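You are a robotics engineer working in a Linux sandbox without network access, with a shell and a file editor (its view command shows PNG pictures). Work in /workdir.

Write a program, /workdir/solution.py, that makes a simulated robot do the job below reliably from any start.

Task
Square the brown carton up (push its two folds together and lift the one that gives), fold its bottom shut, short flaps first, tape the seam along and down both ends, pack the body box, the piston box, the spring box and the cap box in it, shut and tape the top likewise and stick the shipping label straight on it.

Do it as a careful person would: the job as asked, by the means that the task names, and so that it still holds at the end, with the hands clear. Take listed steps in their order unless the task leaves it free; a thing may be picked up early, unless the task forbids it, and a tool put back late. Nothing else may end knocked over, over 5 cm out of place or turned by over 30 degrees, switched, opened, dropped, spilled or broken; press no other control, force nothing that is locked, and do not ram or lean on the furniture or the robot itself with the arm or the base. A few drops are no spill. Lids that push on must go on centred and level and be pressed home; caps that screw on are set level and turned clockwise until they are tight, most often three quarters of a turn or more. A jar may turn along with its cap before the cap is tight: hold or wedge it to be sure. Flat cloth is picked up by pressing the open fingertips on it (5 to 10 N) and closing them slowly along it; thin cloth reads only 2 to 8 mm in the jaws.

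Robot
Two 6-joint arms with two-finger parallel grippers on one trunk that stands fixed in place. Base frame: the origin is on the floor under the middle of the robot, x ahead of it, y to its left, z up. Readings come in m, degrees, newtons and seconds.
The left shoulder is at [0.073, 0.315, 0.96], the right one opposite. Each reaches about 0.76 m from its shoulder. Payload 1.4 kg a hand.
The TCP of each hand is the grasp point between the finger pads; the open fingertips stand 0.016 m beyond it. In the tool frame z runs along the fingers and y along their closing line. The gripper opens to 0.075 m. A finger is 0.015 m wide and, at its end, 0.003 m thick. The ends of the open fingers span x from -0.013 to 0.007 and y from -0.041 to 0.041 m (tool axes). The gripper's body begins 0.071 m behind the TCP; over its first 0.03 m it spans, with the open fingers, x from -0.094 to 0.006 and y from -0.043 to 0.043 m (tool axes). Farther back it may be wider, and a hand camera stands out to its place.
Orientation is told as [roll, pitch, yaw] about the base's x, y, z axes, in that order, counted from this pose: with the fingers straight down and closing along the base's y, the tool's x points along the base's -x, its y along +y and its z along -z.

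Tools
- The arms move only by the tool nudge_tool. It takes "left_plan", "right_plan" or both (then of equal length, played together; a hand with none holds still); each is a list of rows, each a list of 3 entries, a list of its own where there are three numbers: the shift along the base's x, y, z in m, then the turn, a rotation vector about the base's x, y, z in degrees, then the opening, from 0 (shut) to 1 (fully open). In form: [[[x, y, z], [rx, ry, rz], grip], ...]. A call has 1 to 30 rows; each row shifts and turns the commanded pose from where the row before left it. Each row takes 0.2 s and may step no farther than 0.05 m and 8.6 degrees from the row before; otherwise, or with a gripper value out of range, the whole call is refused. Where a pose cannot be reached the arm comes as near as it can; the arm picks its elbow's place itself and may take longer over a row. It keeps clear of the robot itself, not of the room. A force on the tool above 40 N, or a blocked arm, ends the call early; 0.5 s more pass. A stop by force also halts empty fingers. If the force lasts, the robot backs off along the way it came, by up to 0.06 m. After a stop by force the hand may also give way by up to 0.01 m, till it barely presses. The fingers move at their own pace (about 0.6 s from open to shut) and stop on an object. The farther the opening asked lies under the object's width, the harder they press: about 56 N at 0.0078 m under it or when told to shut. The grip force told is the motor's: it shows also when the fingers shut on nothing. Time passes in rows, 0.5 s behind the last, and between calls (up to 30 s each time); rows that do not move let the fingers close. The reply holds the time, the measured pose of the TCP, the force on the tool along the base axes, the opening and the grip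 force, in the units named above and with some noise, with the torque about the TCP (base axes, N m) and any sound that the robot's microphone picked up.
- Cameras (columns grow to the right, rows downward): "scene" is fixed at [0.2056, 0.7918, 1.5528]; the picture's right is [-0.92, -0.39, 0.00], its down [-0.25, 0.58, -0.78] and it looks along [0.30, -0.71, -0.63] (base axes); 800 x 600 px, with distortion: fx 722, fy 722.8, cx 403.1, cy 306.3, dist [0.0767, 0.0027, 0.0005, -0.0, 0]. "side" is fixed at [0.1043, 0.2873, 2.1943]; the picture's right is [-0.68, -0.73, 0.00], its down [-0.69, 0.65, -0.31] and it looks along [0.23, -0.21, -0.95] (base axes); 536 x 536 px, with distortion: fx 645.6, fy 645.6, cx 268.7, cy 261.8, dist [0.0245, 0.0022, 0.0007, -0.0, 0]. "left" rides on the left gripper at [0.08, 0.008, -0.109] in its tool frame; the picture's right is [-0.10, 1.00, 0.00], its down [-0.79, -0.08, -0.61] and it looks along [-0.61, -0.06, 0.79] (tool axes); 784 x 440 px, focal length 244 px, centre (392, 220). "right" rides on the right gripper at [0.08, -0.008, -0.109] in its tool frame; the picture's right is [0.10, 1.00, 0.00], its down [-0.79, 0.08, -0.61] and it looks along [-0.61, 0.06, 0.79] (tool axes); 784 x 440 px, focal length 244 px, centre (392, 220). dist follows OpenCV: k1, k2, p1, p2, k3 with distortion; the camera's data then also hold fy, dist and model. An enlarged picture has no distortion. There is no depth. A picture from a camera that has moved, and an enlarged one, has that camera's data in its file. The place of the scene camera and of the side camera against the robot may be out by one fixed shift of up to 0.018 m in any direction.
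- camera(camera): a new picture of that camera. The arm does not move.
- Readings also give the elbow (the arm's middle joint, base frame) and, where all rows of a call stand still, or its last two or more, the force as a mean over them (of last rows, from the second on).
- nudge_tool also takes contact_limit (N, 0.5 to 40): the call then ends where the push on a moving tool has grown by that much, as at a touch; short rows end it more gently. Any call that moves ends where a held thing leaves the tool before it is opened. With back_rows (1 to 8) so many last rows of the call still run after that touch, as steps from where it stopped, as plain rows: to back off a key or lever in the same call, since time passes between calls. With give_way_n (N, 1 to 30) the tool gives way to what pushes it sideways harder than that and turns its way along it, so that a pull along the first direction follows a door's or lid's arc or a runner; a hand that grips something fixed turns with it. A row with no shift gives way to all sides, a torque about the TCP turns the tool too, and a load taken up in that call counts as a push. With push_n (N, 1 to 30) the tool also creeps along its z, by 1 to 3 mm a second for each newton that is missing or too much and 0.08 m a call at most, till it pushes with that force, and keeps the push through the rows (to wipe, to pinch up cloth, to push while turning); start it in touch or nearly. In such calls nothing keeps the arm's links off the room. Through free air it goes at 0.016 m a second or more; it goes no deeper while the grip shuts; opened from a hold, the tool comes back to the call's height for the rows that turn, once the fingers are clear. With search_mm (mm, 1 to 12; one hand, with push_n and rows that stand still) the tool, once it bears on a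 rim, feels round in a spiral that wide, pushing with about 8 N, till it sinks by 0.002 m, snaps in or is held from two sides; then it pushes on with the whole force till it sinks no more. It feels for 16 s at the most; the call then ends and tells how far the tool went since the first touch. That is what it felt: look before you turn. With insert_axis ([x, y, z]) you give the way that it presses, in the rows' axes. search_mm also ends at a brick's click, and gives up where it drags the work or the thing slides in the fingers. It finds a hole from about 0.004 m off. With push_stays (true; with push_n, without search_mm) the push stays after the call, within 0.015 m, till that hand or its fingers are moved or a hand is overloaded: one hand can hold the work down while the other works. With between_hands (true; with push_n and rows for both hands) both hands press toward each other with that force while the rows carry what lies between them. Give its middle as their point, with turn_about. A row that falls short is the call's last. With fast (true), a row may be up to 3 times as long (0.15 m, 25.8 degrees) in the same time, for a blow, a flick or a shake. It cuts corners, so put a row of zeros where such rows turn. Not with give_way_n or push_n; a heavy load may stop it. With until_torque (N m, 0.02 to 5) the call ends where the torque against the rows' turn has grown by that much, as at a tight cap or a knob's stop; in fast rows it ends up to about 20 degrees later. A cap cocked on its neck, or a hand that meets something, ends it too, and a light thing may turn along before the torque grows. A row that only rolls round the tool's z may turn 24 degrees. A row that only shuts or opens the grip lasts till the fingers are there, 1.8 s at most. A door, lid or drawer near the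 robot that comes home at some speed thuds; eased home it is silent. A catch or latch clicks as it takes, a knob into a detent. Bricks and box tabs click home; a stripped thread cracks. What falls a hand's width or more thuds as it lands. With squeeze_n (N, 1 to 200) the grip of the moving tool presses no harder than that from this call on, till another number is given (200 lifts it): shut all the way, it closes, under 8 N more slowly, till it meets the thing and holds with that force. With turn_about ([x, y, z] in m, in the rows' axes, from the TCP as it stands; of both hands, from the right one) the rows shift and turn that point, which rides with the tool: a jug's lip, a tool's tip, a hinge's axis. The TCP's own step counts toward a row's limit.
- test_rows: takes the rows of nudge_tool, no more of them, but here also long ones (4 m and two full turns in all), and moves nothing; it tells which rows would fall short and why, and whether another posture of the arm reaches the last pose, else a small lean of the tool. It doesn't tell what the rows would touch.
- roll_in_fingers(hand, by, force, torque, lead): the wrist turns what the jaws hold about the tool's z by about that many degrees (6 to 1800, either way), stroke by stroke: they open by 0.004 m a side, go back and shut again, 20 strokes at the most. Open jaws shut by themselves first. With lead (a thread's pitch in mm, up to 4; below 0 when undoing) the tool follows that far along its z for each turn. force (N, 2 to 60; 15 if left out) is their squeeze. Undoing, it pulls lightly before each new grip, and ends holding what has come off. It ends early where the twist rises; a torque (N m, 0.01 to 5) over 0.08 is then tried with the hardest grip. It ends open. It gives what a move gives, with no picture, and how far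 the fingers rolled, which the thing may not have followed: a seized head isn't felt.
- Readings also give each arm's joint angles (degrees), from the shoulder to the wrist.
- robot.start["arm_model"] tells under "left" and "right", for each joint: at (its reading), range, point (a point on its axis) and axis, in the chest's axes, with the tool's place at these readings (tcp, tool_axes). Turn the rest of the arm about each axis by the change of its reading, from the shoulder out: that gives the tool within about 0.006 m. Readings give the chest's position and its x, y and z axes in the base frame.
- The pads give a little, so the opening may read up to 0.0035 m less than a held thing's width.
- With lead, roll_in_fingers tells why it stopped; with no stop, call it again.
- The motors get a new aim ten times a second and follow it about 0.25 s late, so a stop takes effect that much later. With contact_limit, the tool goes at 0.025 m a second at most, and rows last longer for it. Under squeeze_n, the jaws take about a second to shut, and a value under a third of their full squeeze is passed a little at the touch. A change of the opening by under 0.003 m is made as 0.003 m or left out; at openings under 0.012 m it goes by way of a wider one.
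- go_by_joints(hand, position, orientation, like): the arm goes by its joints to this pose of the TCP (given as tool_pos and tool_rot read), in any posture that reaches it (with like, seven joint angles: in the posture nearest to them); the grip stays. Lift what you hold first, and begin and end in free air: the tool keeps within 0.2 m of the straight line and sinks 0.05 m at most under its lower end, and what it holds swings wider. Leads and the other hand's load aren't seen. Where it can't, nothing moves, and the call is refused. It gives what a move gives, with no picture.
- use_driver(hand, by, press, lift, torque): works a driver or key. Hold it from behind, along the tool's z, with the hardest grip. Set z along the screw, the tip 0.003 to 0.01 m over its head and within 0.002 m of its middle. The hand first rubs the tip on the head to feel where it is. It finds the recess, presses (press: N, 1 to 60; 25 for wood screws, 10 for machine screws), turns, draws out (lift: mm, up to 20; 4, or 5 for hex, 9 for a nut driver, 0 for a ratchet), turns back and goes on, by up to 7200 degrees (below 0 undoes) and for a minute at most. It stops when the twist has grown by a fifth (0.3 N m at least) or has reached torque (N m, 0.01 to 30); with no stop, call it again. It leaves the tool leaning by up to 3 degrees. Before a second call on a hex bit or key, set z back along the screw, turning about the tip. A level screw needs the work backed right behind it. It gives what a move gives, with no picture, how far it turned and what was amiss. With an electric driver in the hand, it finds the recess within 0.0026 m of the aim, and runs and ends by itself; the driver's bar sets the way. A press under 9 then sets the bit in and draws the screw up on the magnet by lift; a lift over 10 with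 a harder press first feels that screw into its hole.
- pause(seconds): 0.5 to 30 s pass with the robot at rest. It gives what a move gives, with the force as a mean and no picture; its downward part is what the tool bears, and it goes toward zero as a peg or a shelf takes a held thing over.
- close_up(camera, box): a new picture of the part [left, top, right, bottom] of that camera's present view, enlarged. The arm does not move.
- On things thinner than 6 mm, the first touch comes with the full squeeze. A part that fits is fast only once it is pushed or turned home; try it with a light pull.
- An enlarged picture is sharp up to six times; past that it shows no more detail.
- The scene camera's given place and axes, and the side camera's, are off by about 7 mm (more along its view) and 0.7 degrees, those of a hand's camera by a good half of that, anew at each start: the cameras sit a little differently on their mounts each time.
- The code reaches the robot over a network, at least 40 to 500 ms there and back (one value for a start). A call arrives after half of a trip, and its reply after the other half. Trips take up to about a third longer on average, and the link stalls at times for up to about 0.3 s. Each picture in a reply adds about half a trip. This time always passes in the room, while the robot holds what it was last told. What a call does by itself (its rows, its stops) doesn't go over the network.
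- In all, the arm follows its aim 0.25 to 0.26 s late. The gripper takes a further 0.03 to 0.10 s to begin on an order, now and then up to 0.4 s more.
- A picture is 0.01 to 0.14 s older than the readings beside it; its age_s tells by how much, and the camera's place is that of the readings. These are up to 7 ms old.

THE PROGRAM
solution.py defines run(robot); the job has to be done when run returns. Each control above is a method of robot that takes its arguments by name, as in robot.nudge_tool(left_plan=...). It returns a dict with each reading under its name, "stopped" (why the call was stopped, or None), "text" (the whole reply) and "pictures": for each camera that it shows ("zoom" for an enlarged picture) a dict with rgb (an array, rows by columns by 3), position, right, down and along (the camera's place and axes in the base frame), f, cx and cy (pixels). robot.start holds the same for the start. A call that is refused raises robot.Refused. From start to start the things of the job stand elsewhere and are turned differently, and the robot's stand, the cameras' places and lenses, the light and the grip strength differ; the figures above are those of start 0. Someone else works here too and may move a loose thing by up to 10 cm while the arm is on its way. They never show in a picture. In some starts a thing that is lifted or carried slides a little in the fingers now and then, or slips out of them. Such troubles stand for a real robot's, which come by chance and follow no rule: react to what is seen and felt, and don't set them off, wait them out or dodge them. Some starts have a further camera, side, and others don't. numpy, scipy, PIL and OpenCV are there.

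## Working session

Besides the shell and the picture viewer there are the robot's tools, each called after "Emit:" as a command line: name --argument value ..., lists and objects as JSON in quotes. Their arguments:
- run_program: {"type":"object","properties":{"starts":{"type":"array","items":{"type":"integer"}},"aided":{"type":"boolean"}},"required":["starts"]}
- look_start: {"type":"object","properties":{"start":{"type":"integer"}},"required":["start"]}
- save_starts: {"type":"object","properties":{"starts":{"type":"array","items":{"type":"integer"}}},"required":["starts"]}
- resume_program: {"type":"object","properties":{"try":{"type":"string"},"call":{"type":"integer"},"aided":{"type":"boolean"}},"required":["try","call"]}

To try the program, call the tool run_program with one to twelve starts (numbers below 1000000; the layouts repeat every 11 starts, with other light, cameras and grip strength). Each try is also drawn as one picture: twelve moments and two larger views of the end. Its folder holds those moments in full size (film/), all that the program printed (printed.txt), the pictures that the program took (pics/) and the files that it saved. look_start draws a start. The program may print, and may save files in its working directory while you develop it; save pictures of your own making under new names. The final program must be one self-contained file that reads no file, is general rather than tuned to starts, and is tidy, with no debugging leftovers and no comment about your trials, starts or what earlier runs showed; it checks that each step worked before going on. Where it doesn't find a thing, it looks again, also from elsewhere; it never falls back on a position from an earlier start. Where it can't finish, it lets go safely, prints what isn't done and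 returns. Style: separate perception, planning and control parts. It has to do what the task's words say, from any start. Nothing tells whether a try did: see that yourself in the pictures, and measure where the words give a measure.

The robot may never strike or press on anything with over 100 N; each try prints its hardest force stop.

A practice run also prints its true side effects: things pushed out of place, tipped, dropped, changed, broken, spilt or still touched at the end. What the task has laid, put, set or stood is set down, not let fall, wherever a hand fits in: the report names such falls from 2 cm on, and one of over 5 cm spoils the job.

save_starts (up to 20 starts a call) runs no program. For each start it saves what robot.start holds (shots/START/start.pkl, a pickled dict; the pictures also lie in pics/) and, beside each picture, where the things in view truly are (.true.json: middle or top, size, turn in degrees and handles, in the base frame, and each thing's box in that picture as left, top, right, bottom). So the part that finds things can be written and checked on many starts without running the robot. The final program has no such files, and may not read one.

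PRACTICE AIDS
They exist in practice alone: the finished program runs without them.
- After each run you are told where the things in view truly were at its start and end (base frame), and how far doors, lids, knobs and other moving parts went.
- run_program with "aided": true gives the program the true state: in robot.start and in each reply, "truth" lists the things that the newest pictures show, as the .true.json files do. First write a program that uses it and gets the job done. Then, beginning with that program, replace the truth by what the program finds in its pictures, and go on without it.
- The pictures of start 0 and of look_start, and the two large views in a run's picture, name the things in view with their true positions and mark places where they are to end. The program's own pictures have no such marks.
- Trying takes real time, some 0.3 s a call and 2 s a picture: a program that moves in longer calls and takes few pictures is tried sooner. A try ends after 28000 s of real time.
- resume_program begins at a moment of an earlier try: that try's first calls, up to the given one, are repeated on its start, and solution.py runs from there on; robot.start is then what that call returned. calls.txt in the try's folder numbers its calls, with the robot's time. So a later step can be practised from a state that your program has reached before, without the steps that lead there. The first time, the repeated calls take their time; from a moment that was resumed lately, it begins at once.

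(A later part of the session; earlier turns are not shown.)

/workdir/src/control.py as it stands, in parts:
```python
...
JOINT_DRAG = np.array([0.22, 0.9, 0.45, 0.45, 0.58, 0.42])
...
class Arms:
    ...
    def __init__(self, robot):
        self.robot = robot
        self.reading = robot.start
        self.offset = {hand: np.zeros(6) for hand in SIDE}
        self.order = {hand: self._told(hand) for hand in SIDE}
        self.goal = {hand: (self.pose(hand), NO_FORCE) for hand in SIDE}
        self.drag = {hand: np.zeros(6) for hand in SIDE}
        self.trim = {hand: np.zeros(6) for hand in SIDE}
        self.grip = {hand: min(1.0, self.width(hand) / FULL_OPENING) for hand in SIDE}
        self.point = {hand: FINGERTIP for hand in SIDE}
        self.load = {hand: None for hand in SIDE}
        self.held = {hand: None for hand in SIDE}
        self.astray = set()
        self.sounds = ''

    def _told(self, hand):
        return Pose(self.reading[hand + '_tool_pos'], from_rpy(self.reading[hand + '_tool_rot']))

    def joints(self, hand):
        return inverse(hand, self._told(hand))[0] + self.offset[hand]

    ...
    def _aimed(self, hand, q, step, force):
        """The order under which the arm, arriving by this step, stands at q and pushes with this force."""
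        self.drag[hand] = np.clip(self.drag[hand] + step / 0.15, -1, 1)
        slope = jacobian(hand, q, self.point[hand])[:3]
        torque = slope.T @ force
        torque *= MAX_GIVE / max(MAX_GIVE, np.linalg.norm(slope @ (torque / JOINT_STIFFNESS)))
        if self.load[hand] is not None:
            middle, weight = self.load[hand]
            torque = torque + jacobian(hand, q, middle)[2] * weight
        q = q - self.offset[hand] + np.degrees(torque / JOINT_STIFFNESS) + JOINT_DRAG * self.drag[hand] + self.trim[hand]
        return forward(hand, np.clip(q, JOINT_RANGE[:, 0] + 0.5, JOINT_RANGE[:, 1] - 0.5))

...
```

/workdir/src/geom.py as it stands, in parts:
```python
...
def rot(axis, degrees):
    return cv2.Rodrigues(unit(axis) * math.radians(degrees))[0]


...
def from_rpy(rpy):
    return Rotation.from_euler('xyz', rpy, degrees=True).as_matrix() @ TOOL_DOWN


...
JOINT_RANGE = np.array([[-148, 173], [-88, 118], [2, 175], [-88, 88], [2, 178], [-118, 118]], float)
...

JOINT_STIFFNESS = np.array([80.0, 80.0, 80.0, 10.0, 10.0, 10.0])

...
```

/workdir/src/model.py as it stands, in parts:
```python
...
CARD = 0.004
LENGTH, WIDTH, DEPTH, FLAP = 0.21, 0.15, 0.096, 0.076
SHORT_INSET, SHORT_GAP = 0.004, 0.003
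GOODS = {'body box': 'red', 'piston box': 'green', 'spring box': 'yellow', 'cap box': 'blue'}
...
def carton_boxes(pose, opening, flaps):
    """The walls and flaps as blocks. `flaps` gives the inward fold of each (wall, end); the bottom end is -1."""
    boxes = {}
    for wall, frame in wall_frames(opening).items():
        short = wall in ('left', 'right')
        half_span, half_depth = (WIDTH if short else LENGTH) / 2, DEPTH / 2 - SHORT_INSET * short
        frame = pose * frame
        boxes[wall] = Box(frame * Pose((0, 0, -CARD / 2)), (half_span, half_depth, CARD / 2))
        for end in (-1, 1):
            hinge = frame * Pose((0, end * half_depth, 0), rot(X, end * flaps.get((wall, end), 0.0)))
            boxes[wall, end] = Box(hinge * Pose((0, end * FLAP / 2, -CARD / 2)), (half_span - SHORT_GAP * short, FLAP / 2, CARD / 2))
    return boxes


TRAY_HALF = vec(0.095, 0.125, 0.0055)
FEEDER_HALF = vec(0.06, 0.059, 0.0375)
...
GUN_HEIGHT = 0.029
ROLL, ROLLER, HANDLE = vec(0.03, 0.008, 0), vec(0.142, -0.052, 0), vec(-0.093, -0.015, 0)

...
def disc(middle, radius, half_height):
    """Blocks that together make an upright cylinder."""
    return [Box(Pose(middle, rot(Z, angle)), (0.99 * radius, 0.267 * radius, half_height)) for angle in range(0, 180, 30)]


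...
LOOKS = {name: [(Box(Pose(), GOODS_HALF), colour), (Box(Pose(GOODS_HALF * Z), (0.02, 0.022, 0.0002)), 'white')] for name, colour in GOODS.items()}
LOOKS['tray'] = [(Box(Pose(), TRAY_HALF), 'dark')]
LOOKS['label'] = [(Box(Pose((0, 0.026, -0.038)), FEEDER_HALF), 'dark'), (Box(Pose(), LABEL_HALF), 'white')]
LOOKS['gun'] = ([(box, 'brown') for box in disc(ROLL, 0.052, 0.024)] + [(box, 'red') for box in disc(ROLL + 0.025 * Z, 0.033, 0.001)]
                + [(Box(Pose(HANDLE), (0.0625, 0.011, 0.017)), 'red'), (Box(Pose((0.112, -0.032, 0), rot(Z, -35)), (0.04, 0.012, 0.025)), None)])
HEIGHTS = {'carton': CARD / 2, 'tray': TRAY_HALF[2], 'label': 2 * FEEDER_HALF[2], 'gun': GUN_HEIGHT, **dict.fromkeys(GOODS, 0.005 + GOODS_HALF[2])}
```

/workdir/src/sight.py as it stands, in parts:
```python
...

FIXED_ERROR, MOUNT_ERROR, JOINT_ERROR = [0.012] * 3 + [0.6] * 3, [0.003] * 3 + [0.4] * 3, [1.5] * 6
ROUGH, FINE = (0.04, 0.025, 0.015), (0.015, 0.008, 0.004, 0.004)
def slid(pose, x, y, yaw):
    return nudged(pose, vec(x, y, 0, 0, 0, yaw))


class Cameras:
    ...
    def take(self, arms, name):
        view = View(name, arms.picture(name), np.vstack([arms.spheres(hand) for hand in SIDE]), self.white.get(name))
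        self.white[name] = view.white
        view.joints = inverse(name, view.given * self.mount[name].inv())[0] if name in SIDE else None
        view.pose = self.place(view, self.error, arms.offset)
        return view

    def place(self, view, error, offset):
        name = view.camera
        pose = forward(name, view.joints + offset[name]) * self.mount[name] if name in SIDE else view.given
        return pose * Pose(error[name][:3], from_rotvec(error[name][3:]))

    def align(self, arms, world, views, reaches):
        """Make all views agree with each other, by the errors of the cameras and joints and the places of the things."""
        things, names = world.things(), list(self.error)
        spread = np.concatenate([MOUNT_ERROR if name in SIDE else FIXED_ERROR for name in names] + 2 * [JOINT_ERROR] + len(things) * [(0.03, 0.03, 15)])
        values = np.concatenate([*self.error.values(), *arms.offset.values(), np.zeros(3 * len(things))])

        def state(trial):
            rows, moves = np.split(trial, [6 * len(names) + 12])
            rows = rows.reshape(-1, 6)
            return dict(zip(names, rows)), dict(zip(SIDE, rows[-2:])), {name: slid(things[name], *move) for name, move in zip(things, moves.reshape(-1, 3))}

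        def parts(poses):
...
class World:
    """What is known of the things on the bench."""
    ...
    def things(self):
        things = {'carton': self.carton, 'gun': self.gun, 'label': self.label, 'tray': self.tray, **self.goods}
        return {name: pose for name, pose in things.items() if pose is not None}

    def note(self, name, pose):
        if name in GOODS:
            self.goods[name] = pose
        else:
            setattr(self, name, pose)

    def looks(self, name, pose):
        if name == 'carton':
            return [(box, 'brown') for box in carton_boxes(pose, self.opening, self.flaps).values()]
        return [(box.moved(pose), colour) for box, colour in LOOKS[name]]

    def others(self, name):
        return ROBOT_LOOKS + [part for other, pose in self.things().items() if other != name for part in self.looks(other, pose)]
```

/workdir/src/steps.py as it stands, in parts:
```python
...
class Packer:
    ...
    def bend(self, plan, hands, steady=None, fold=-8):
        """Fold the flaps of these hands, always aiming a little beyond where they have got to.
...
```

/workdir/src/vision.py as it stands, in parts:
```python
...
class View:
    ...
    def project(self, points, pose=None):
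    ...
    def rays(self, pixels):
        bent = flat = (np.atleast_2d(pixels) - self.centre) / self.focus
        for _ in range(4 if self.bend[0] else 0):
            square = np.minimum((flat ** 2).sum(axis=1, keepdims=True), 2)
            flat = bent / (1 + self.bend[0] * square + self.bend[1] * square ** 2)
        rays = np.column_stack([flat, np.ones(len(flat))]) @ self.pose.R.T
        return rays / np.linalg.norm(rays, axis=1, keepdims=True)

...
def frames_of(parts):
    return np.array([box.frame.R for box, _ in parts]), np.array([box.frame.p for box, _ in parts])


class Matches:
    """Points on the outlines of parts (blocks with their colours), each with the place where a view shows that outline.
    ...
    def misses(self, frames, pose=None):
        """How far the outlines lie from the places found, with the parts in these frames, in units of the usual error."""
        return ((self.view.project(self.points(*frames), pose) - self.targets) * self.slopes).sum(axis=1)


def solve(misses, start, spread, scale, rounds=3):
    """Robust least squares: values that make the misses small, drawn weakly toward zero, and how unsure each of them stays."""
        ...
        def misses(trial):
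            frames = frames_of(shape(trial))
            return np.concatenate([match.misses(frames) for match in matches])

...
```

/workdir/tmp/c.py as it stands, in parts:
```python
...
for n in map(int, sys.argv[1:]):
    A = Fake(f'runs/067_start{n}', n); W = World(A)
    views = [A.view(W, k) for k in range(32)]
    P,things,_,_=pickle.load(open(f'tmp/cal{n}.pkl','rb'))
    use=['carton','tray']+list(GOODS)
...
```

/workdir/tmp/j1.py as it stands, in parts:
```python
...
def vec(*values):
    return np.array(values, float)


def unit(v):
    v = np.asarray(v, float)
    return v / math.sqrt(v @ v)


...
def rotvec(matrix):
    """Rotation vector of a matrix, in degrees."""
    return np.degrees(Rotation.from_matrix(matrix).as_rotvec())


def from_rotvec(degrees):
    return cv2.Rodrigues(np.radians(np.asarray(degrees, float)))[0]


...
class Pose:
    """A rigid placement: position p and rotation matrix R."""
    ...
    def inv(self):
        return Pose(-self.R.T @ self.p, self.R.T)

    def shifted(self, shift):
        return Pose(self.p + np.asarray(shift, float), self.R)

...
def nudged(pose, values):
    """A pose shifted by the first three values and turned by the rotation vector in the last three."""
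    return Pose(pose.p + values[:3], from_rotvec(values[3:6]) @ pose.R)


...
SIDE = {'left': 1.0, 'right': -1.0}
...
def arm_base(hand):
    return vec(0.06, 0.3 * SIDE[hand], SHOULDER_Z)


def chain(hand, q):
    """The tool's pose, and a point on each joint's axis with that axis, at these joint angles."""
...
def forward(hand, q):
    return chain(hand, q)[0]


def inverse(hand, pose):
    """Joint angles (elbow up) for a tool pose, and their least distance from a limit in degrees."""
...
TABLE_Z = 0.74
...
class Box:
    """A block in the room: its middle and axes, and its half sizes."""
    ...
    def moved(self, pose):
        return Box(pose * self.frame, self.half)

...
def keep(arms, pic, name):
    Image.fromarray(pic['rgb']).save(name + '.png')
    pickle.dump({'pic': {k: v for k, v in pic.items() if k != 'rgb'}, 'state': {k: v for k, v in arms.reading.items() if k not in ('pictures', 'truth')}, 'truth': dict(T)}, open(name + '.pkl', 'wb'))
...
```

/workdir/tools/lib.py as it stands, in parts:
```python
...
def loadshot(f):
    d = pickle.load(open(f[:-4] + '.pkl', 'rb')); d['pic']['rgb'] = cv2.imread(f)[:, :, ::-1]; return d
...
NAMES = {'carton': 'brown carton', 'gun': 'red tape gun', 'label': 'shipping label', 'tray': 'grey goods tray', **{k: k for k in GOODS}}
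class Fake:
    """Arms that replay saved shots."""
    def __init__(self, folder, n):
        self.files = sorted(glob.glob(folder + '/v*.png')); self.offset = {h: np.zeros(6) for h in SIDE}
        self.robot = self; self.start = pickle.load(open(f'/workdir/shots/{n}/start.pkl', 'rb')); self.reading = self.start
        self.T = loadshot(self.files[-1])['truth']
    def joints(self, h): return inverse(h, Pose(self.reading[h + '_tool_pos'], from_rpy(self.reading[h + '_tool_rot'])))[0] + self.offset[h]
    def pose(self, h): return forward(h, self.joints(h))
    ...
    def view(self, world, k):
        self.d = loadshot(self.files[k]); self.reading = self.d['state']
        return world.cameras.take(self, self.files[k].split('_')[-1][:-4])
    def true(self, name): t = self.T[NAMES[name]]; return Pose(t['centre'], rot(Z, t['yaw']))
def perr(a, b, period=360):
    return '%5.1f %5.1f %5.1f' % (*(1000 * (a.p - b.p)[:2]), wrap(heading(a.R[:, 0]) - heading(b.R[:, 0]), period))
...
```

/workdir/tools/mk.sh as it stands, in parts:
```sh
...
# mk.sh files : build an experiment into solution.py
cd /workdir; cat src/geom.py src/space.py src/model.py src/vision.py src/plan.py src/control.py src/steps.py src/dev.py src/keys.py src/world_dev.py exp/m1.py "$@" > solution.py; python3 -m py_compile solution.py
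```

```bash
cd /workdir && cat > tmp/d.py <<'E'
exec(open('/workdir/tools/lib.py').read())
D={}
for n in [0,1,2,3,4,5,6,17,7,8,9,10]:
    out,mount,_=pickle.load(open(f'tmp/free{n}.pkl','rb'))
    for h in SIDE: D[n,h]=([o for o in out if o[0]==h and o[5]>90],Pose(*mount[h]))
def cam(h,o,mount,p,g):
    q=inverse(h,forward(h,o[1]).shifted(p[12:15]*1e-3))[0]+p[:6]+g[:6]*o[7]+g[6:12]*np.tanh(o[7]/0.05)
    T,pts,ax=chain(h,q); B=Pose(arm_base(h))
    sh=1e-3*(p[15]*unit(pts[1]-pts[0])+g[12]*unit(pts[2]-pts[1])+g[13]*unit(pts[3]-pts[2])+g[14]*unit(pts[4]-pts[3])+g[15]*unit(pts[1]-pts[0]))
    return B*Pose(R=from_rotvec((g[16]*SIDE[h],g[17],0)))*B.inv()*T.shifted(sh)*mount*Pose(p[6:9]*1e-3,from_rotvec(p[9:12]))
def res(h,obs,mount,p,g,w=True):
    r=[]
    for o in obs:
        c=cam(h,o,mount,p,g); e=np.r_[o[2]-c.p,rotvec(o[3]@c.R.T)]; r.append(e/np.hypot(o[4],[.0005]*3+[.1]*3) if w else e)
    return np.concatenate(r)
def go(label,shift,radial,gs,show=False):
    sp=np.r_[[2]*6,[4]*3,[.5]*3,[shift+1e-4]*3,radial+1e-4]; gs=np.array(gs,float)+1e-5
    P={k:np.zeros(16) for k in D}; g=np.zeros(18)
    for it in range(2):
        H=np.eye(18); b=g/gs; keep={}
        for k,(obs,mount) in D.items():
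            r=res(k[1],obs,mount,P[k],g)
            J=np.array([(res(k[1],obs,mount,P[k]+1e-2*s,g)-r)/1e-2 for s in np.diag(sp)]).T
            G=np.array([(res(k[1],obs,mount,P[k],g+1e-2*s)-r)/1e-2 if s.sum()>1e-4 else 0*r for s in np.diag(gs)]).T
            Ai=np.linalg.inv(J.T@J+np.eye(16)); a=J.T@r+P[k]/sp; C=J.T@G
            H+=G.T@G-C.T@Ai@C; b=b+G.T@r-C.T@Ai@a; keep[k]=Ai,a,C
        d=-np.linalg.solve(H,b); g=g+gs*d
        for k,(Ai,a,C) in keep.items(): P[k]=P[k]-sp*(Ai@(a+C@d))
    E=np.vstack([res(k[1],o,m,P[k],g,False).reshape(-1,6)*(1000,1000,1000,1,1,1) for k,(o,m) in D.items()])
    print(label,'rms',np.sqrt((E**2).mean(0)).round(2),'g',g.round(2))
    if show:
        for k,p in P.items(): print('  ',k[0],k[1][0],p[:6].round(1),p[6:12].round(1),p[12:].round(1))
        print(np.array(list(P.values())).mean(0).round(2),np.array(list(P.values())).std(0).round(2))
z=[0]*18; G=[.3,.3,.3,2,2,2]
go('radial',0,8,z); go('shift',8,0,z); go('both',8,8,z)
go('grav',8,0,G+[0]*12); go('sign',8,0,[0]*6+[.5]*6+[0]*6); go('links',8,0,[0]*12+[5]*4+[0,0]); go('tilt',8,0,[0]*16+[1,1])
go('all',8,0,G+[.5]*6+[5]*4+[1,1],True)
E
python3 tmp/d.py
```

```text
radial rms [2.45 2.52 1.53 0.3  0.34 0.25] g [0. 0. 0. 0. 0. 0. 0. 0. 0. 0. 0. 0. 0. 0. 0. 0. 0. 0.]
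shift rms [1.47 1.36 1.17 0.28 0.32 0.22] g [0. 0. 0. 0. 0. 0. 0. 0. 0. 0. 0. 0. 0. 0. 0. 0. 0. 0.]
both rms [1.44 1.33 1.08 0.28 0.32 0.22] g [0. 0. 0. 0. 0. 0. 0. 0. 0. 0. 0. 0. 0. 0. 0. 0. 0. 0.]
grav rms [1.27 1.38 1.12 0.25 0.24 0.22] g [ 0.    0.04 -0.02  0.32 -0.37  0.84  0.    0.    0.    0.    0.    0.    0.    0.    0.    0.    0.    0.  ]
sign rms [1.42 1.34 1.15 0.26 0.27 0.23] g [ 0.    0.    0.    0.    0.    0.    0.    0.23  0.04  0.2  -0.1   0.15  0.    0.    0.    0.    0.    0.  ]
links rms [1.2  1.37 1.07 0.28 0.32 0.22] g [ 0.    0.    0.    0.    0.    0.    0.    0.    0.    0.    0.    0.    1.7   0.62 -1.14 -0.9   0.    0.  ]
tilt rms [1.4  1.3  1.22 0.22 0.25 0.19] g [ 0.    0.    0.    0.    0.    0.    0.    0.    0.    0.    0.    0.    0.    0.    0.    0.    0.03 -0.57]
all rms [1.09 1.28 1.1  0.16 0.19 0.17] g [ 0.    0.04  0.    0.21  0.25  0.12  0.    0.07  0.14  0.14  0.06  0.08  1.03  0.99 -0.42 -0.29 -0.08 -0.72]
   0 l [-0.   0.1 -0.1  1.   0.1  1.7] [ 2.7 -3.1 -5.4 -0.3  0.1 -0.2] [ 2.4  1.9 -0.8  0. ]
   0 r [-0.1  0.1  0.5  2.3 -0.3 -4.4] [-0.9  1.2  3.2  0.2  0.1 -0.2] [11.9 -1.1 -0.8 -0. ]
   1 l [0.2 0.  0.1 3.1 0.9 3.6] [ 0.4 -0.3 -6.7 -0.1  0.1 -0.2] [12.1 -0.7 -2.9  0. ]
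   1 r [ 0.6  0.5  0.1 -1.4  1.8 -0.7] [ 1.  -2.9 -1.  -0.   0.4  0.2] [-2.4 -3.3  2.   0. ]
   2 l [0.5 0.1 0.2 2.9 2.2 0.4] [-6.4 -3.9  0.8  0.2  0.1  0.3] [11.8 -1.9 -1.7  0. ]
   2 r [-0.2  0.6 -0.1  0.3 -1.1  3.8] [ 3.  -1.6 -6.4  0.3 -0.5 -0.2] [ 3.6 -6.3  0.2 -0. ]
   3 l [ 0.2  0.2 -0.1  1.1  1.3  0.6] [-4.8  1.2 -5.6 -0.3 -0.1  0.1] [ 2.6 -1.2 -0.9  0. ]
   3 r [-0.3 -0.2 -0.1 -2.5 -1.1 -2.2] [-0.2 -1.  -2.2 -0.1  0.3  0.1] [-11.   -2.4  -1.2  -0. ]
   4 l [-0.7 -0.1  0.2  0.2 -1.2 -0.9] [-0.9  2.1 -4.4 -0.1 -0.3 -0.1] [ 1.6 -0.5 -1.9  0. ]
   4 r [-0.4  0.1  0.4  1.4 -1.4  0.1] [-0.5  0.7  2.4 -0.5 -0.  -0. ] [ 8.8 -4.8 -2.7  0. ]
   5 l [-0.1  0.2 -0.3  0.8 -0.3  0.1] [ 4.  -2.9  6.   0.1  0.1 -0.1] [ 1.1 -0.1 -0.8 -0. ]
   5 r [ 0.2 -0.2  0.3 -1.4  0.8 -1.9] [-2.9  2.7 -2.5 -0.4  0.1  0. ] [-5.6 -1.2 -0.3 -0. ]
   6 l [ 0.4  0.1  0.5  0.3  0.8 -3. ] [ 3.2  1.4 -0.8  0.1  0.2  0.3] [ 4.2 -4.1  0.8  0. ]
   6 r [-0.4 -0.1  0.1 -1.3 -1.7 -1. ] [-0.3 -1.5 -3.1 -0.2 -0.1 -0.1] [-3.3 -5.1 -0.7 -0. ]
   17 l [ 0.4  0.1  0.3  0.4  0.7 -2.8] [ 3.  -0.4 -3.1 -0.1 -0.   0.1] [ 3.6 -2.9  0.5  0. ]
   17 r [-0.4 -0.1  0.2 -1.4 -1.7 -1.3] [ 1.1  0.8  6.6 -0.1  0.2 -0. ] [-4.7 -4.1 -0.6 -0. ]
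   7 l [ 1.2 -0.4 -0.  -1.7  2.4  2.9] [ 4.9 -0.4 -5.7 -0.1  0.4 -0.1] [-7.1  2.1 -2.1  0. ]
   7 r [ 0.4  0.3 -0.  -2.8  2.1 -2.7] [ 3.2 -0.9 -7.8 -0.3  0.4 -0. ] [-10.2   2.5   1.6  -0. ]
   8 l [ 0.2  0.2  0.1  1.1  1.1 -1.8] [ 0.2 -3.  -6.9 -0.4  0.2  0.3] [ 3.9 -1.7 -0.1  0. ]
   8 r [ 0.4  0.7 -0.2  2.6  1.3 -2.6] [ 0.9 -3.3  3.5  0.2  0.1 -0.2] [11.3 -1.1 -0.6 -0. ]
   9 l [ 0.   0.6 -0.5  0.6 -0.1 -3. ] [-0.5  2.1 -1.4 -0.1 -0.3  0. ] [ 1.  -1.3 -0.6  0. ]
   9 r [ 0.6 -0.3  0.3 -1.9  2.   2.6] [-0.2 -0.1  1.7 -0.6  0.1  0.3] [-6.  -3.4 -0.5 -0. ]
   10 l [-0.4 -0.2  0.  -2.6 -1.5  1.1] [-0.5 -4.4 -8.7 -0.4  0.3  0.2] [-12.    2.5  -0.3   0. ]
   10 r [-0.1  0.2  0.4 -1.3  0.7 -1.3] [ 3.3  1.1 -5.  -0.2  0.  -0.2] [-2.3  1.9  1.5 -0. ]
[ 0.09  0.09  0.09 -0.    0.32 -0.54  0.53 -0.68 -2.17 -0.13  0.08  0.    0.64 -1.51 -0.53 -0.  ] [0.42 0.28 0.25 1.75 1.32 2.22 2.64 2.03 4.27 0.23 0.22 0.17 7.16 2.43 1.22 0.  ]
```

```bash
cd /workdir && python3 - <<'E'
exec(open('/workdir/tools/lib.py').read())
T=loadshot('runs/067_start6/v31_right.png')['truth']; C=Pose(T['brown carton']['centre'],rot(Z,T['brown carton']['yaw']))
B=carton_boxes(Pose(),2,{})
for k,t in T.items():
    if 'flap' in k or 'wall' in k:
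        w=k.split(); key=w[0] if w[1]=='wall' else (w[0],1 if w[1]=='top' else -1)
        print(k,1000*(C.inv()*np.array(t['centre'])),(1000*B[key].frame.p).round(1),t['size'],t.get('now'),t.get('foot_top_z'))
E
python3 - <<'E'
import re
s=open('/workdir/src/sight.py').read()
s=s.replace("FIXED_ERROR, MOUNT_ERROR, JOINT_ERROR = [0.012] * 3 + [0.6] * 3, [0.003] * 3 + [0.4] * 3, [1.5] * 6",
"FIXED_ERROR, MOUNT_ERROR = [0.01, 0.01, 0.015] + [0.6] * 3, [0.003, 0.003, 0.005] + [0.3] * 3\nARM_ERROR = [0.5, 0.4, 0.4, 2.0, 1.6, 2.4, 0.008, 0.003, 0.002]")
s=s.replace("        view.joints = inverse(name, view.given * self.mount[name].inv())[0] if name in SIDE else None\n","")
s=s.replace("""        name = view.camera
        pose = forward(name, view.joints + offset[name]) * self.mount[name] if name in SIDE else view.given
""","""        name, pose = view.camera, view.given
        if name in SIDE:
            pose = forward(name, true_joints(name, pose * self.mount[name].inv(), offset[name])) * self.mount[name]
""")
s=s.replace("2 * [JOINT_ERROR]","2 * [ARM_ERROR]")
s=s.replace("""            rows, moves = np.split(trial, [6 * len(names) + 12])
            rows = rows.reshape(-1, 6)
            return dict(zip(names, rows)), dict(zip(SIDE, rows[-2:])), {name: slid(things[name], *move) for name, move in zip(things, moves.reshape(-1, 3))}
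""","""            errors, offsets, moves = np.split(trial, [6 * len(names), -3 * len(things)])
            poses = {name: slid(things[name], *move) for name, move in zip(things, moves.reshape(-1, 3))}
            return dict(zip(names, errors.reshape(-1, 6))), dict(zip(SIDE, offsets.reshape(2, -1))), poses
""")
open('/workdir/src/sight.py','w').write(s)
s=open('/workdir/src/geom.py').read()
s=s.replace("""JOINT_STIFFNESS =""",'''def true_joints(hand, told, offset):
    """The joint angles behind a pose that the motors tell. The offset holds six angles and a shift."""
    return inverse(hand, told.shifted(offset[6:]))[0] + offset[:6]


def told_pose(hand, q, offset):
    """The pose to order for these joint angles, within the motors' ranges."""
    q = inverse(hand, forward(hand, q - offset[:6]).shifted(-offset[6:]))[0]
    return forward(hand, np.clip(q, JOINT_RANGE[:, 0] + 0.5, JOINT_RANGE[:, 1] - 0.5))


JOINT_STIFFNESS =''')
open('/workdir/src/geom.py','w').write(s)
s=open('/workdir/src/control.py').read()
s=s.replace("self.offset = {hand: np.zeros(6) for hand in SIDE}","self.offset = {hand: np.zeros(9) for hand in SIDE}")
s=s.replace("return inverse(hand, self._told(hand))[0] + self.offset[hand]","return true_joints(hand, self._told(hand), self.offset[hand])")
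s=s.replace("""        q = q - self.offset[hand] + np.degrees(torque / JOINT_STIFFNESS) + JOINT_DRAG * self.drag[hand] + self.trim[hand]
        return forward(hand, np.clip(q, JOINT_RANGE[:, 0] + 0.5, JOINT_RANGE[:, 1] - 0.5))""","""        return told_pose(hand, q + np.degrees(torque / JOINT_STIFFNESS) + JOINT_DRAG * self.drag[hand] + self.trim[hand], self.offset[hand])""")
open('/workdir/src/control.py','w').write(s)
s=open('/workdir/tools/lib.py').read()
s=s.replace("np.zeros(6) for h","np.zeros(9) for h").replace("return inverse(h, Pose(self.reading[h + '_tool_pos'], from_rpy(self.reading[h + '_tool_rot'])))[0] + self.offset[h]","return true_joints(h, Pose(self.reading[h + '_tool_pos'], from_rpy(self.reading[h + '_tool_rot'])), self.offset[h])")
open('/workdir/tools/lib.py','w').write(s)
E
```

```text
Traceback (most recent call last):
  File "<stdin>", line 7, in <module>
KeyError: 'size'
```

```bash
cd /workdir && python3 - <<'E'
exec(open('/workdir/tools/lib.py').read())
T=loadshot('runs/067_start6/v31_right.png')['truth']; C=Pose(T['brown carton']['centre'],rot(Z,T['brown carton']['yaw']))
B=carton_boxes(Pose(),2,{})
for k,t in T.items():
    if 'flap' in k or 'wall' in k:
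        w=k.split(); key=w[0] if w[1]=='wall' else (w[0],1 if w[1]=='top' else -1)
        print(k,1000*(C.inv()*np.array(t['centre'])),(1000*B[key].frame.p).round(1),t.get('now'))
print(t.keys())
E
cat > tmp/b.py <<'E'
exec(open('/workdir/tools/lib.py').read())
for n in map(int, sys.argv[1:]):
    A = Fake(f'runs/067_start{n}', n); W = World(A); t0=time.time()
    views = [A.view(W, k) for k in range(32)]
    for name in NAMES: W.note(name, slid(A.true(name), 0.008, -0.005, 1))
    q=W.cameras.align(A,W,views,ROUGH+FINE)
    things=W.things(); use=['carton','tray']+list(GOODS)
    a=np.array([things[k].p for k in use]); b=np.array([A.true(k).p for k in use]); b[:,2]=a[:,2]
    u,_,v=np.linalg.svd((b-b.mean(0))[:,:2].T@(a-a.mean(0))[:,:2]); R=np.eye(3); R[:2,:2]=u@v; G=Pose(b.mean(0)-R@a.mean(0),R)
    print(n,'%.2f'%q,'G[%s]'%perr(G*Pose((.45,0,0)),Pose((.45,0,0))),' '.join('%s[%s]'%(k[:4],perr(G*p,A.true(k))) for k,p in things.items() if k in ('carton','gun','label','tray','cap box')).replace('  ',' '),round(time.time()-t0))
    pickle.dump(([((G*v.pose).p,(G*v.pose).R) for v in views],{k:((G*p).p,(G*p).R) for k,p in W.things().items()},A.offset,W.cameras.error),open(f'tmp/cal{n}.pkl','wb'))
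E
export OMP_NUM_THREADS=1 OPENBLAS_NUM_THREADS=1; python3 tmp/b.py 5 0 1 2 3 4 > tmp/o1 & python3 tmp/b.py 6 7 8 9 10 17 > tmp/o2; wait; cat tmp/o1 tmp/o2
```

```text
back bottom flap [150. -86.   9.] [149.9 -86.    9.2] 0.0
back wall [150.   0.   9.] [149.9   0.    9.2] 178.0
front bottom flap [  0. -86.   0.] [  0. -86.   0.] 0.0
left bottom flap [-30. -82.   6.] [-30.1 -82.    6.6] 0.0
left wall [-30.   0.   6.] [-30.1   0.    6.6] 2.0
back top flap [150.  87.   9.] [149.9  86.    9.2] 0.0
front top flap [ 0. 87.  0.] [ 0. 86.  0.] 0.0
left top flap [-30.  83.   6.] [-30.1  82.    6.6] 0.0
right wall [180.   0.   2.] [180.    0.    2.6] 2.0
right bottom flap [180. -82.   2.] [180.  -82.    2.6] -0.0
right top flap [180.  83.   2.] [180.   82.    2.6] -0.0
dict_keys(['name', 'centre', 'handles', 'moves', 'axis', 'pivot', 'now', 'shut_open'])
5 0.80 G[  2.7  -1.3   0.0] cart[ 0.6 -2.6 -0.3] gun[ 7.9 -3.9  2.8] labe[ 1.6 -7.3  0.2] tray[ -0.7 -0.2 -0.0] cap [ 0.1  0.2  0.1] 7
0 0.81 G[ 12.6   4.3   0.4] cart[ -0.0 -2.9  0.4] gun[ 7.8 -3.2  2.8] labe[ 2.8 -7.6 -0.7] tray[ -0.4  0.2  0.1] cap [ -0.0  0.6 -0.1] 8
1 0.78 G[ 14.1  -4.1   0.1] cart[ 0.0 -1.6  0.4] gun[ 7.6 -3.9  1.9] labe[ 0.3 -6.0  0.2] tray[ 0.1 -0.3 -0.1] cap [ 0.2 -0.0  0.0] 7
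2 0.80 G[  8.0  -3.8   0.1] cart[ 0.1 -0.7  0.2] gun[ 7.3 -1.1  1.9] labe[ 3.3 -4.0 -0.1] tray[ -0.7 -0.4 -0.0] cap [ 0.3  0.3  0.2] 7
3 0.81 G[  0.0  -2.7  -0.2] cart[ -0.2 -1.6  0.1] gun[ 7.6 -2.0  2.1] labe[ 6.0 -4.7 -0.9] tray[ 0.3 -0.3 -0.2] cap [ 0.0  0.1 -0.2] 7
4 0.80 G[ 10.0  -1.4   0.5] cart[ -0.1 -1.8  0.3] gun[ 8.7 -4.1  2.4] labe[ 8.0 -6.2  0.4] tray[ -0.3 -0.4 -0.2] cap [ 0.7  0.0  0.3] 7
6 0.82 G[  3.2  -7.6  -0.3] cart[ 0.3 -1.9  0.0] gun[ 7.0 -2.2  2.2] labe[ 1.6 -4.2 -0.1] tray[ -0.3 -0.2 -0.1] cap [ 0.4 -0.1 -0.2] 7
7 0.84 G[ -3.1  -0.5  -0.3] cart[ -0.3 -1.4  0.1] gun[ 5.9 -2.3  1.5] labe[ -1.6 -3.5 -0.3] tray[ 0.2 -0.2  0.1] cap [ 0.5  0.3  0.2] 7
8 0.79 G[  2.6   1.4   0.1] cart[ -0.2 -1.9 -0.6] gun[ 7.1 -1.8  2.2] labe[ 1.0 -7.4  1.1] tray[ -0.4 -0.3  0.0] cap [ -0.0  0.5 -0.2] 7
9 0.83 G[ -2.2  -4.1   0.0] cart[ -0.3 -2.2  0.5] gun[ 7.0 -3.2  1.7] labe[ 1.5 -5.9 -0.2] tray[ -0.0 -0.1  0.0] cap [ -0.0  0.4 -0.1] 7
10 0.75 G[  0.3  -1.1   0.4] cart[ 0.2 -1.8 -0.3] gun[ 9.3 -4.4  1.8] labe[ 3.7 -8.5  1.4] tray[ 0.1  0.2 -0.6] cap [ 0.7  0.2 -0.2] 7
17 0.82 G[  1.8  -4.8  -0.1] cart[ 0.3 -2.4 -0.0] gun[ 6.9 -2.7  2.3] labe[ 1.1 -3.9  0.6] tray[ -0.4 -0.3 -0.1] cap [ 0.4  0.2 -0.3] 7
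```

```bash
cd /workdir && cat > tmp/e.py <<'E'
exec(open('/workdir/tools/lib.py').read())
S=[]
for n in (0,1,2,3,5,6,7,8,9):
    A = Fake(f'runs/067_start{n}', n); W = World(A); P,things,_,_=pickle.load(open(f'tmp/cal{n}.pkl','rb'))
    ks=[0,1]+list(range(2,32,2)); views=[A.view(W,k) for k in ks]
    for v,k in zip(views,ks): v.pose=Pose(*P[k])
    for k in NAMES:
        t=A.true(k); W.note(k,Pose((*t.p[:2],TABLE_Z+HEIGHTS[k]),t.R if k in('gun','label') else things[k][1]))
    S.append((W,views))
def gun(p):
    return ([(b,'brown') for b in disc((p[0],p[1],p[2]),p[3],p[4])]+[(b,'red') for b in disc((p[0],p[1],p[5]),p[6],0.001)]
      +[(Box(Pose(p[7:10],rot(Z,1000*p[13])),p[10:13]),'red'),LOOKS['gun'][-1]])
def label(p):
    return [(Box(Pose((p[0],p[1],-0.075+p[4])),p[2:5]),'dark'),(Box(Pose(p[5:8]),(p[8],p[9],0.0003)),'white')]
def goods(p): return [(Box(Pose(p[:3]),p[3:6]),'green'),(Box(Pose((p[6],p[7],p[2]+p[5])),(p[8],p[9],0.0002)),'white')]
def tray(p): return [(Box(Pose(p[:3]),p[3:6]),'dark')]
def carton(p):
    out=[]
    for k,b in carton_boxes(Pose((0,0,p[5])),2,{}).items():
        short=(k if isinstance(k,str) else k[0]) in('left','right')
        out.append((Box(b.frame,b.half+((p[0],0,p[4]) if isinstance(k,str) else (p[1+short],p[3],p[4]))),'brown'))
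    return out
for name,f,p0 in (('gun',gun,[.034,.006,0,.052,.024,.025,.033,-.09,-.018,0,.0625,.011,.017,0]),('label',label,[0,.03,.06,.05,.0375,0,0,0,.038,.057]),
    ('piston box',goods,[0,0,0,.024,.044,.017,0,0,.02,.022]),('tray',tray,[0,0,0,*TRAY_HALF]),('carton',carton,[0]*6)):
    p0=np.array(p0,float); x=0*p0
    for reach in (0.012,0.006,0.004,0.004):
        M=[(W,[Matches(v,[(b.moved(W.things()[name]),c) for b,c in f(p0+x)],W.others(name),reach) for v in views]) for W,views in S]
        def res(x):
            parts=f(p0+x); r=[]
            for W,ms in M:
                F=frames_of([(b.moved(W.things()[name]),c) for b,c in parts]); H=np.array([b.half for b,_ in parts])/H0
                for m in ms:
                    keep=m.local; m.local=keep*H[m.index]; r.append(m.misses(F)); m.local=keep
            return np.concatenate(r)
        H0=np.array([b.half for b,_ in f(p0+x)])
        x,d=solve(res,x,np.full(len(x),0.01),max(1,reach/.005),2)
    e=res(x); print(name,(1000*(p0+x)).round(1),'inl %.2f med %.2f'%((abs(e)<2).sum()/sum(len(m.expected) for _,ms in M for m in ms),np.median(abs(e))))
E
python3 tmp/e.py
```

```text
gun [ 38.2   6.   -0.1  53.8  25.7  24.7  35.  -86.8 -21.    0.9  64.2   9.6  15.2   0.8] inl 0.67 med 0.70
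label [ 4.7 31.6 59.2 54.4 37.1  4.7  2.1  1.5 39.6 57.8] inl 0.70 med 0.64
piston box [-0.1 -0.2  0.4 24.2 44.  17.4 -0.  -0.3 19.7 21.3] inl 0.92 med 0.47
tray [  0.2  -0.2  -0.8  95.2 124.7   4.5] inl 0.89 med 0.41
carton [ 1.2 -1.9 -0.3  0.5 -1.4  0.2] inl 0.92 med 0.56
```

```bash
cd /workdir && python3 - <<'E'
s=open('src/model.py').read()
s=s.replace("vec(0.03, 0.008, 0), vec(0.142, -0.052, 0), vec(-0.093, -0.015, 0)","vec(0.0355, 0.009, 0), vec(0.142, -0.052, 0), vec(-0.0895, -0.018, 0)")
s=s.replace("(Box(Pose((0, 0.026, -0.038)), FEEDER_HALF), 'dark')","(Box(Pose((0, 0.03, -0.038)), FEEDER_HALF - (0.001, 0.005, 0)), 'dark')")
s=s.replace("disc(ROLL, 0.052, 0.024)","disc(ROLL, 0.0535, 0.025)").replace("0.033, 0.001)","0.035, 0.001)").replace("[(Box(Pose(HANDLE), (0.0625, 0.011, 0.017)), 'red')","[(Box(Pose(HANDLE), (0.064, 0.0096, 0.015)), 'red')")
s=s.replace("(half_span - SHORT_GAP * short, FLAP / 2, CARD / 2)","(half_span - FLAP_GAP, FLAP / 2, CARD / 2)").replace("SHORT_INSET, SHORT_GAP = 0.004, 0.003","SHORT_INSET, FLAP_GAP = 0.004, 0.0025")
s=s.replace("'label': 2 * FEEDER_HALF[2]","'label': 0.0755")
open('src/model.py','w').write(s)
s=open('tmp/e.py').read()
s=s.replace("[.034,.006,0,.052,.024,.025,.033,-.09,-.018,0,.0625,.011,.017,0]","[.0355,.009,0,.0535,.025,.025,.035,-.0895,-.018,0,.064,.0096,.015,0]").replace("[0,.03,.06,.05,.0375","[0,.03,.059,.054,.0375")
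open('tmp/e.py','w').write(s)
E
grep -n SHORT_GAP src/*.py; export OMP_NUM_THREADS=1 OPENBLAS_NUM_THREADS=1; python3 tmp/b.py 5 0 1 2 3 4 > tmp/o1 & python3 tmp/b.py 6 7 8 9 10 17 > tmp/o2; wait; cat tmp/o1 tmp/o2; python3 tmp/e.py
```

```text
5 0.81 G[  3.5  -0.5   0.0] cart[ 0.6 -2.1 -0.3] gun[ 3.4 -3.9  0.8] labe[ 1.4 -5.7  0.3] tray[ -0.7 -0.2 -0.0] cap [ 0.0  0.2  0.2] 8
0 0.81 G[ 13.5   4.6   0.4] cart[ 0.0 -2.8  0.3] gun[ 3.3 -3.4  0.6] labe[ 0.9 -5.8 -0.2] tray[ -0.4  0.3  0.1] cap [ -0.1  0.6  0.0] 8
1 0.79 G[ 14.7  -4.0   0.2] cart[ 0.0 -1.4  0.5] gun[ 3.4 -3.2  0.2] labe[ 1.5 -5.0  0.4] tray[ 0.1 -0.3 -0.0] cap [ 0.2  0.0  0.1] 8
2 0.81 G[  8.7  -3.9   0.1] cart[ 0.0 -0.6  0.2] gun[ 3.0 -1.0  0.1] labe[ 3.1 -3.2  0.7] tray[ -0.7 -0.4 -0.0] cap [ 0.2  0.3  0.3] 7
3 0.83 G[ -1.3  -3.0  -0.3] cart[ -0.2 -1.5  0.1] gun[ 2.5 -1.6 -0.2] labe[ -0.2 -2.9 -0.5] tray[ 0.4 -0.3 -0.2] cap [ -0.0  0.2 -0.2] 8
4 0.82 G[  9.4  -2.2   0.3] cart[ 0.0 -1.5  0.3] gun[ 3.7 -3.5  0.5] labe[ 3.1 -4.3  1.0] tray[ -0.3 -0.4 -0.3] cap [ 0.5 -0.1  0.3] 8
6 0.82 G[  2.3  -7.2  -0.3] cart[ 0.3 -1.3  0.0] gun[ 2.4 -2.1  0.1] labe[ 1.5 -3.1  0.0] tray[ -0.3 -0.2 -0.1] cap [ 0.3 -0.1 -0.2] 8
7 0.85 G[ -2.6  -0.2  -0.3] cart[ -0.3 -1.2  0.1] gun[ 1.2 -2.3 -0.5] labe[ -1.8 -2.5 -0.0] tray[ 0.2 -0.2  0.1] cap [ 0.4  0.3  0.2] 7
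8 0.79 G[  1.6   1.4   0.1] cart[ -0.3 -2.0 -0.6] gun[ 2.3 -2.6  0.5] labe[ 0.8 -5.2 -0.0] tray[ -0.3 -0.3  0.0] cap [ -0.1  0.6 -0.1] 7
9 0.85 G[ -2.1  -4.1   0.0] cart[ -0.3 -2.0  0.4] gun[ 2.4 -3.0 -0.3] labe[ 1.2 -4.3  0.3] tray[ -0.0 -0.0  0.1] cap [ -0.0  0.4 -0.0] 7
10 0.77 G[  0.4  -1.3   0.3] cart[ 0.1 -1.6 -0.3] gun[ 4.1 -3.3  0.4] labe[ 2.1 -6.4  0.1] tray[ 0.1  0.1 -0.6] cap [ 0.7  0.2 -0.2] 7
17 0.82 G[  1.1  -4.0  -0.0] cart[ 0.4 -2.2  0.0] gun[ 1.9 -2.9  0.2] labe[ 1.1 -3.3 -0.1] tray[ -0.4 -0.3 -0.1] cap [ 0.4  0.2 -0.2] 7
gun [ 38.2   6.5  -0.3  53.7  25.8  24.5  35.  -86.8 -20.4   0.8  64.1   9.6  15.2   0.8] inl 0.67 med 0.68
label [ 3.7 31.4 59.1 54.5 36.8  3.9  2.   0.8 39.6 58. ] inl 0.71 med 0.58
piston box [-0.  -0.2  0.5 24.3 43.9 17.5  0.  -0.3 19.7 21.3] inl 0.92 med 0.48
tray [  0.3  -0.2  -0.8  95.1 124.7   4.5] inl 0.89 med 0.41
carton [ 1.2  0.6 -0.4  0.4 -1.4  0.2] inl 0.93 med 0.55
```

```bash
cd /workdir && cat > tmp/f.py <<'E'
exec(open('/workdir/tools/lib.py').read())
R=[]
for n in (0,1,2,3,4,5,6,17,7,8,9,10):
    A = Fake(f'runs/067_start{n}', n); W = World(A); P,things,off,err=pickle.load(open(f'tmp/cal{n}.pkl','rb'))
    for h,ks in (('left',range(4,18)),('right',range(18,32))):
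        vs=[A.view(W,k) for k in ks]; L=np.percentile([np.exp(v.tint[...,2]) for v in vs],80,axis=0); v=vs[0]
        big=cv2.resize(L,None,fx=4,fy=4,interpolation=cv2.INTER_CUBIC); cam=W.cameras.mount[h]*Pose(err[h][:3],from_rotvec(err[h][3:]))
        tips=[]
        for s in (1,-1):
            u=v.project(vec(0.006,s*0.039,0.016),cam)[0]; x0,y0=(4*(u-20)).astype(int); m=big[y0:y0+160,x0:x0+160]<0.6*np.percentile(big[y0:y0+160,x0:x0+160],80)
            ys,xs=np.nonzero(m); top=ys<ys.min()+5; tips.append((vec(xs[top].mean()+x0,ys.min()+y0)+0.5)/4-0.5)
        v.pose=cam; r=v.rays(np.array(tips)); t=0.078/abs(r[0,1]/r[0,2]-r[1,1]/r[1,2]); mid=cam.p+t*(r/r[:,2:]).mean(0)
        v.pose=c0=W.cameras.mount[h]; r=v.rays(np.array(tips)); t=0.078/abs(r[0,1]/r[0,2]-r[1,1]/r[1,2]); mid0=c0.p+t*(r/r[:,2:]).mean(0)
        print(n,h[0],(1000*mid).round(1),(1000*mid0).round(1)); R.append(np.r_[mid,mid0])
print(1000*np.mean(R,0),1000*np.std(R,0))
cv2.imwrite('tmp/m.png',np.clip(big[600:1300,1000:2200]*200,0,255))
E
python3 tmp/f.py
```

```text
0 l [ 6.9 -0.6 12.7] [ 2.7 -4.  17. ]
0 r [ 6.8 -0.9 10.8] [ 9.2  0.1 10.2]
1 l [ 6.9  1.5 12.3] [ 3.   0.1 19.3]
1 r [ 7.8  0.4 11.7] [ 4.8 -0.9 11.9]
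2 l [ 6.6  0.  13.2] [ 3.5  5.6 11.1]
2 r [ 6.5 -1.1 11.3] [ 0.1 -1.3 17.2]
3 l [ 6.7 -0.5 13.1] [ 5.   4.1 20.5]
3 r [ 5.7 -1.2 12.8] [ 4.1 -1.1 14.5]
4 l [ 7.6 -0.  12. ] [ 6.9  1.7 18.1]
4 r [ 6.1 -1.  11.8] [ 9.2 -0.8 12.2]
5 l [ 7.4  1.6 11.5] [ 9.6 -2.3  6.9]
5 r [ 8.  -0.9 10.9] [ 9.4  2.5 18.1]
6 l [ 7.8  1.9 12.6] [ 9.1 -2.2 15.6]
6 r [ 7.4 -0.  12.6] [ 4.7  1.  16.3]
17 l [ 7.8  0.5 11.9] [ 6.3 -2.2 16.1]
17 r [ 6.1 -0.7 12.8] [10.8 -2.8  9.7]
7 l [ 7.5  1.3 12.6] [ 5.4 -6.  17.9]
7 r [ 7.1 -0.5 11.3] [ 1.6 -3.3 18.6]
8 l [ 7.  -1.4 14.1] [ 1.6 -2.5 18.7]
8 r [ 7.3 -0.8 11.8] [ 5.9 -1.3  7.5]
9 l [ 7.3  0.3 11. ] [ 8.4  1.7 15.8]
9 r [ 7.6  0.  11.2] [ 9.9  0.2 13. ]
10 l [ 8.4  0.4 13.8] [ 0.2 -1.1 19.8]
10 r [ 8.3  0.4 10.7] [ 5.1 -3.1 16. ]
[ 7.195 -0.058 12.092  5.692 -0.741 15.076] [0.675 0.922 0.927 3.154 2.559 3.822][ WARN:0@7.105] global loadsave.cpp:1063 imwrite_ Unsupported depth image for selected encoder is fallbacked to CV_8U.
```

```bash
cd /workdir && cat > tmp/g.py <<'E'
exec(open('/workdir/tools/lib.py').read())
R=[]
for n in map(int, sys.argv[1:]):
    A = Fake(f'runs/067_start{n}', n); W = World(A); P,things,_,_=pickle.load(open(f'tmp/cal{n}.pkl','rb'))
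    views=[A.view(W,k) for k in range(32)]
    for v,p in zip(views,P): v.pose=Pose(*p)
    for k in NAMES: W.note(k,Pose((*A.true(k).p[:2],TABLE_Z+HEIGHTS[k]),things[k][1]))
    parts=[p for k in NAMES for p in W.looks(k,W.things()[k])]; F=frames_of(parts); out=[]
    for cam in ('left','right','scene','side'):
        vs=[v for v in views if v.camera==cam]; f0=vs[0].focus.copy(); c0=vs[0].centre.copy(); k0=vs[0].bend[0]; P0=[v.pose for v in vs]; x=np.zeros(4+6*len(vs))
        sp=np.r_[.02,.02,2,2,np.tile([.01]*3+[1.]*3,len(vs))]
        def res(x):
            r=[]
            for i,m in enumerate(ms):
                v=m.view; v.focus=f0*(1+x[0]); v.bend[0]=k0+x[1]+1e-9; v.centre=c0+x[2:4]; v.pose=nudged(P0[i],x[4+6*i:10+6*i]); r.append(m.misses(F))
            return np.concatenate(r)
        for reach in (.008,.004):
            ms=[Matches(v,parts,ROBOT_LOOKS,reach) for v in vs]; x,d=solve(res,x,sp,1.0,2); e=res(x)
        out.append('%s f %.1f%% k %.3f c %.1f %.1f m %.2f'%(cam[:2],100*x[0],*x[1:4],np.median(abs(e))))
    print(n,' | '.join(out))
E
export OMP_NUM_THREADS=1 OPENBLAS_NUM_THREADS=1; python3 tmp/g.py 5 0 1 2  > tmp/o1 & python3 tmp/g.py 6 7 8 10 > tmp/o2; wait; cat tmp/o1 tmp/o2
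```

```text
5 le f 0.1% k 0.001 c -0.3 -0.7 m 0.36 | ri f 0.6% k 0.000 c -0.1 -0.1 m 0.42 | sc f 0.4% k -0.006 c -0.1 0.2 m 0.47 | si f 0.3% k 0.005 c -0.7 -0.4 m 0.55
0 le f -0.0% k -0.000 c 0.9 -0.2 m 0.39 | ri f -0.4% k -0.005 c 0.6 -1.5 m 0.48 | sc f 0.9% k -0.007 c -0.1 0.3 m 0.61 | si f 0.5% k -0.001 c -0.0 0.0 m 0.55
1 le f -0.6% k -0.000 c -0.1 -0.6 m 0.35 | ri f 0.3% k -0.003 c 0.4 -0.8 m 0.39 | sc f 0.8% k 0.001 c 0.3 0.1 m 0.59 | si f 0.3% k 0.001 c -0.2 0.0 m 0.47
2 le f -0.2% k -0.000 c 0.3 -0.0 m 0.32 | ri f 0.3% k -0.000 c 0.4 -0.7 m 0.33 | sc f 0.1% k -0.002 c -0.2 0.2 m 0.48 | si f 0.1% k 0.001 c 0.1 -0.2 m 0.60
6 le f 0.2% k 0.000 c -0.0 -0.1 m 0.32 | ri f 0.1% k -0.000 c 0.2 -1.1 m 0.35 | sc f 0.3% k -0.007 c 0.9 -0.2 m 0.39 | si f 0.2% k -0.004 c 0.1 0.2 m 0.40
7 le f -0.0% k -0.000 c -0.0 0.1 m 0.33 | ri f 0.2% k -0.001 c -0.4 -1.2 m 0.36 | sc f 0.2% k -0.006 c 0.4 -0.3 m 0.52 | si f 0.2% k -0.008 c 0.4 -0.3 m 0.44
8 le f 0.0% k -0.002 c 0.2 -0.6 m 0.34 | ri f 0.1% k 0.000 c 1.2 -1.2 m 0.42 | sc f 0.3% k -0.006 c -0.1 0.1 m 0.49 | si f 0.3% k -0.005 c 0.4 0.2 m 0.46
10 le f 0.2% k 0.001 c -0.0 0.3 m 0.36 | ri f 0.7% k -0.003 c -0.0 -0.2 m 0.50 | sc f 0.4% k 0.003 c 0.4 0.1 m 0.46 | si f 0.5% k -0.001 c -0.7 -0.0 m 0.45
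```

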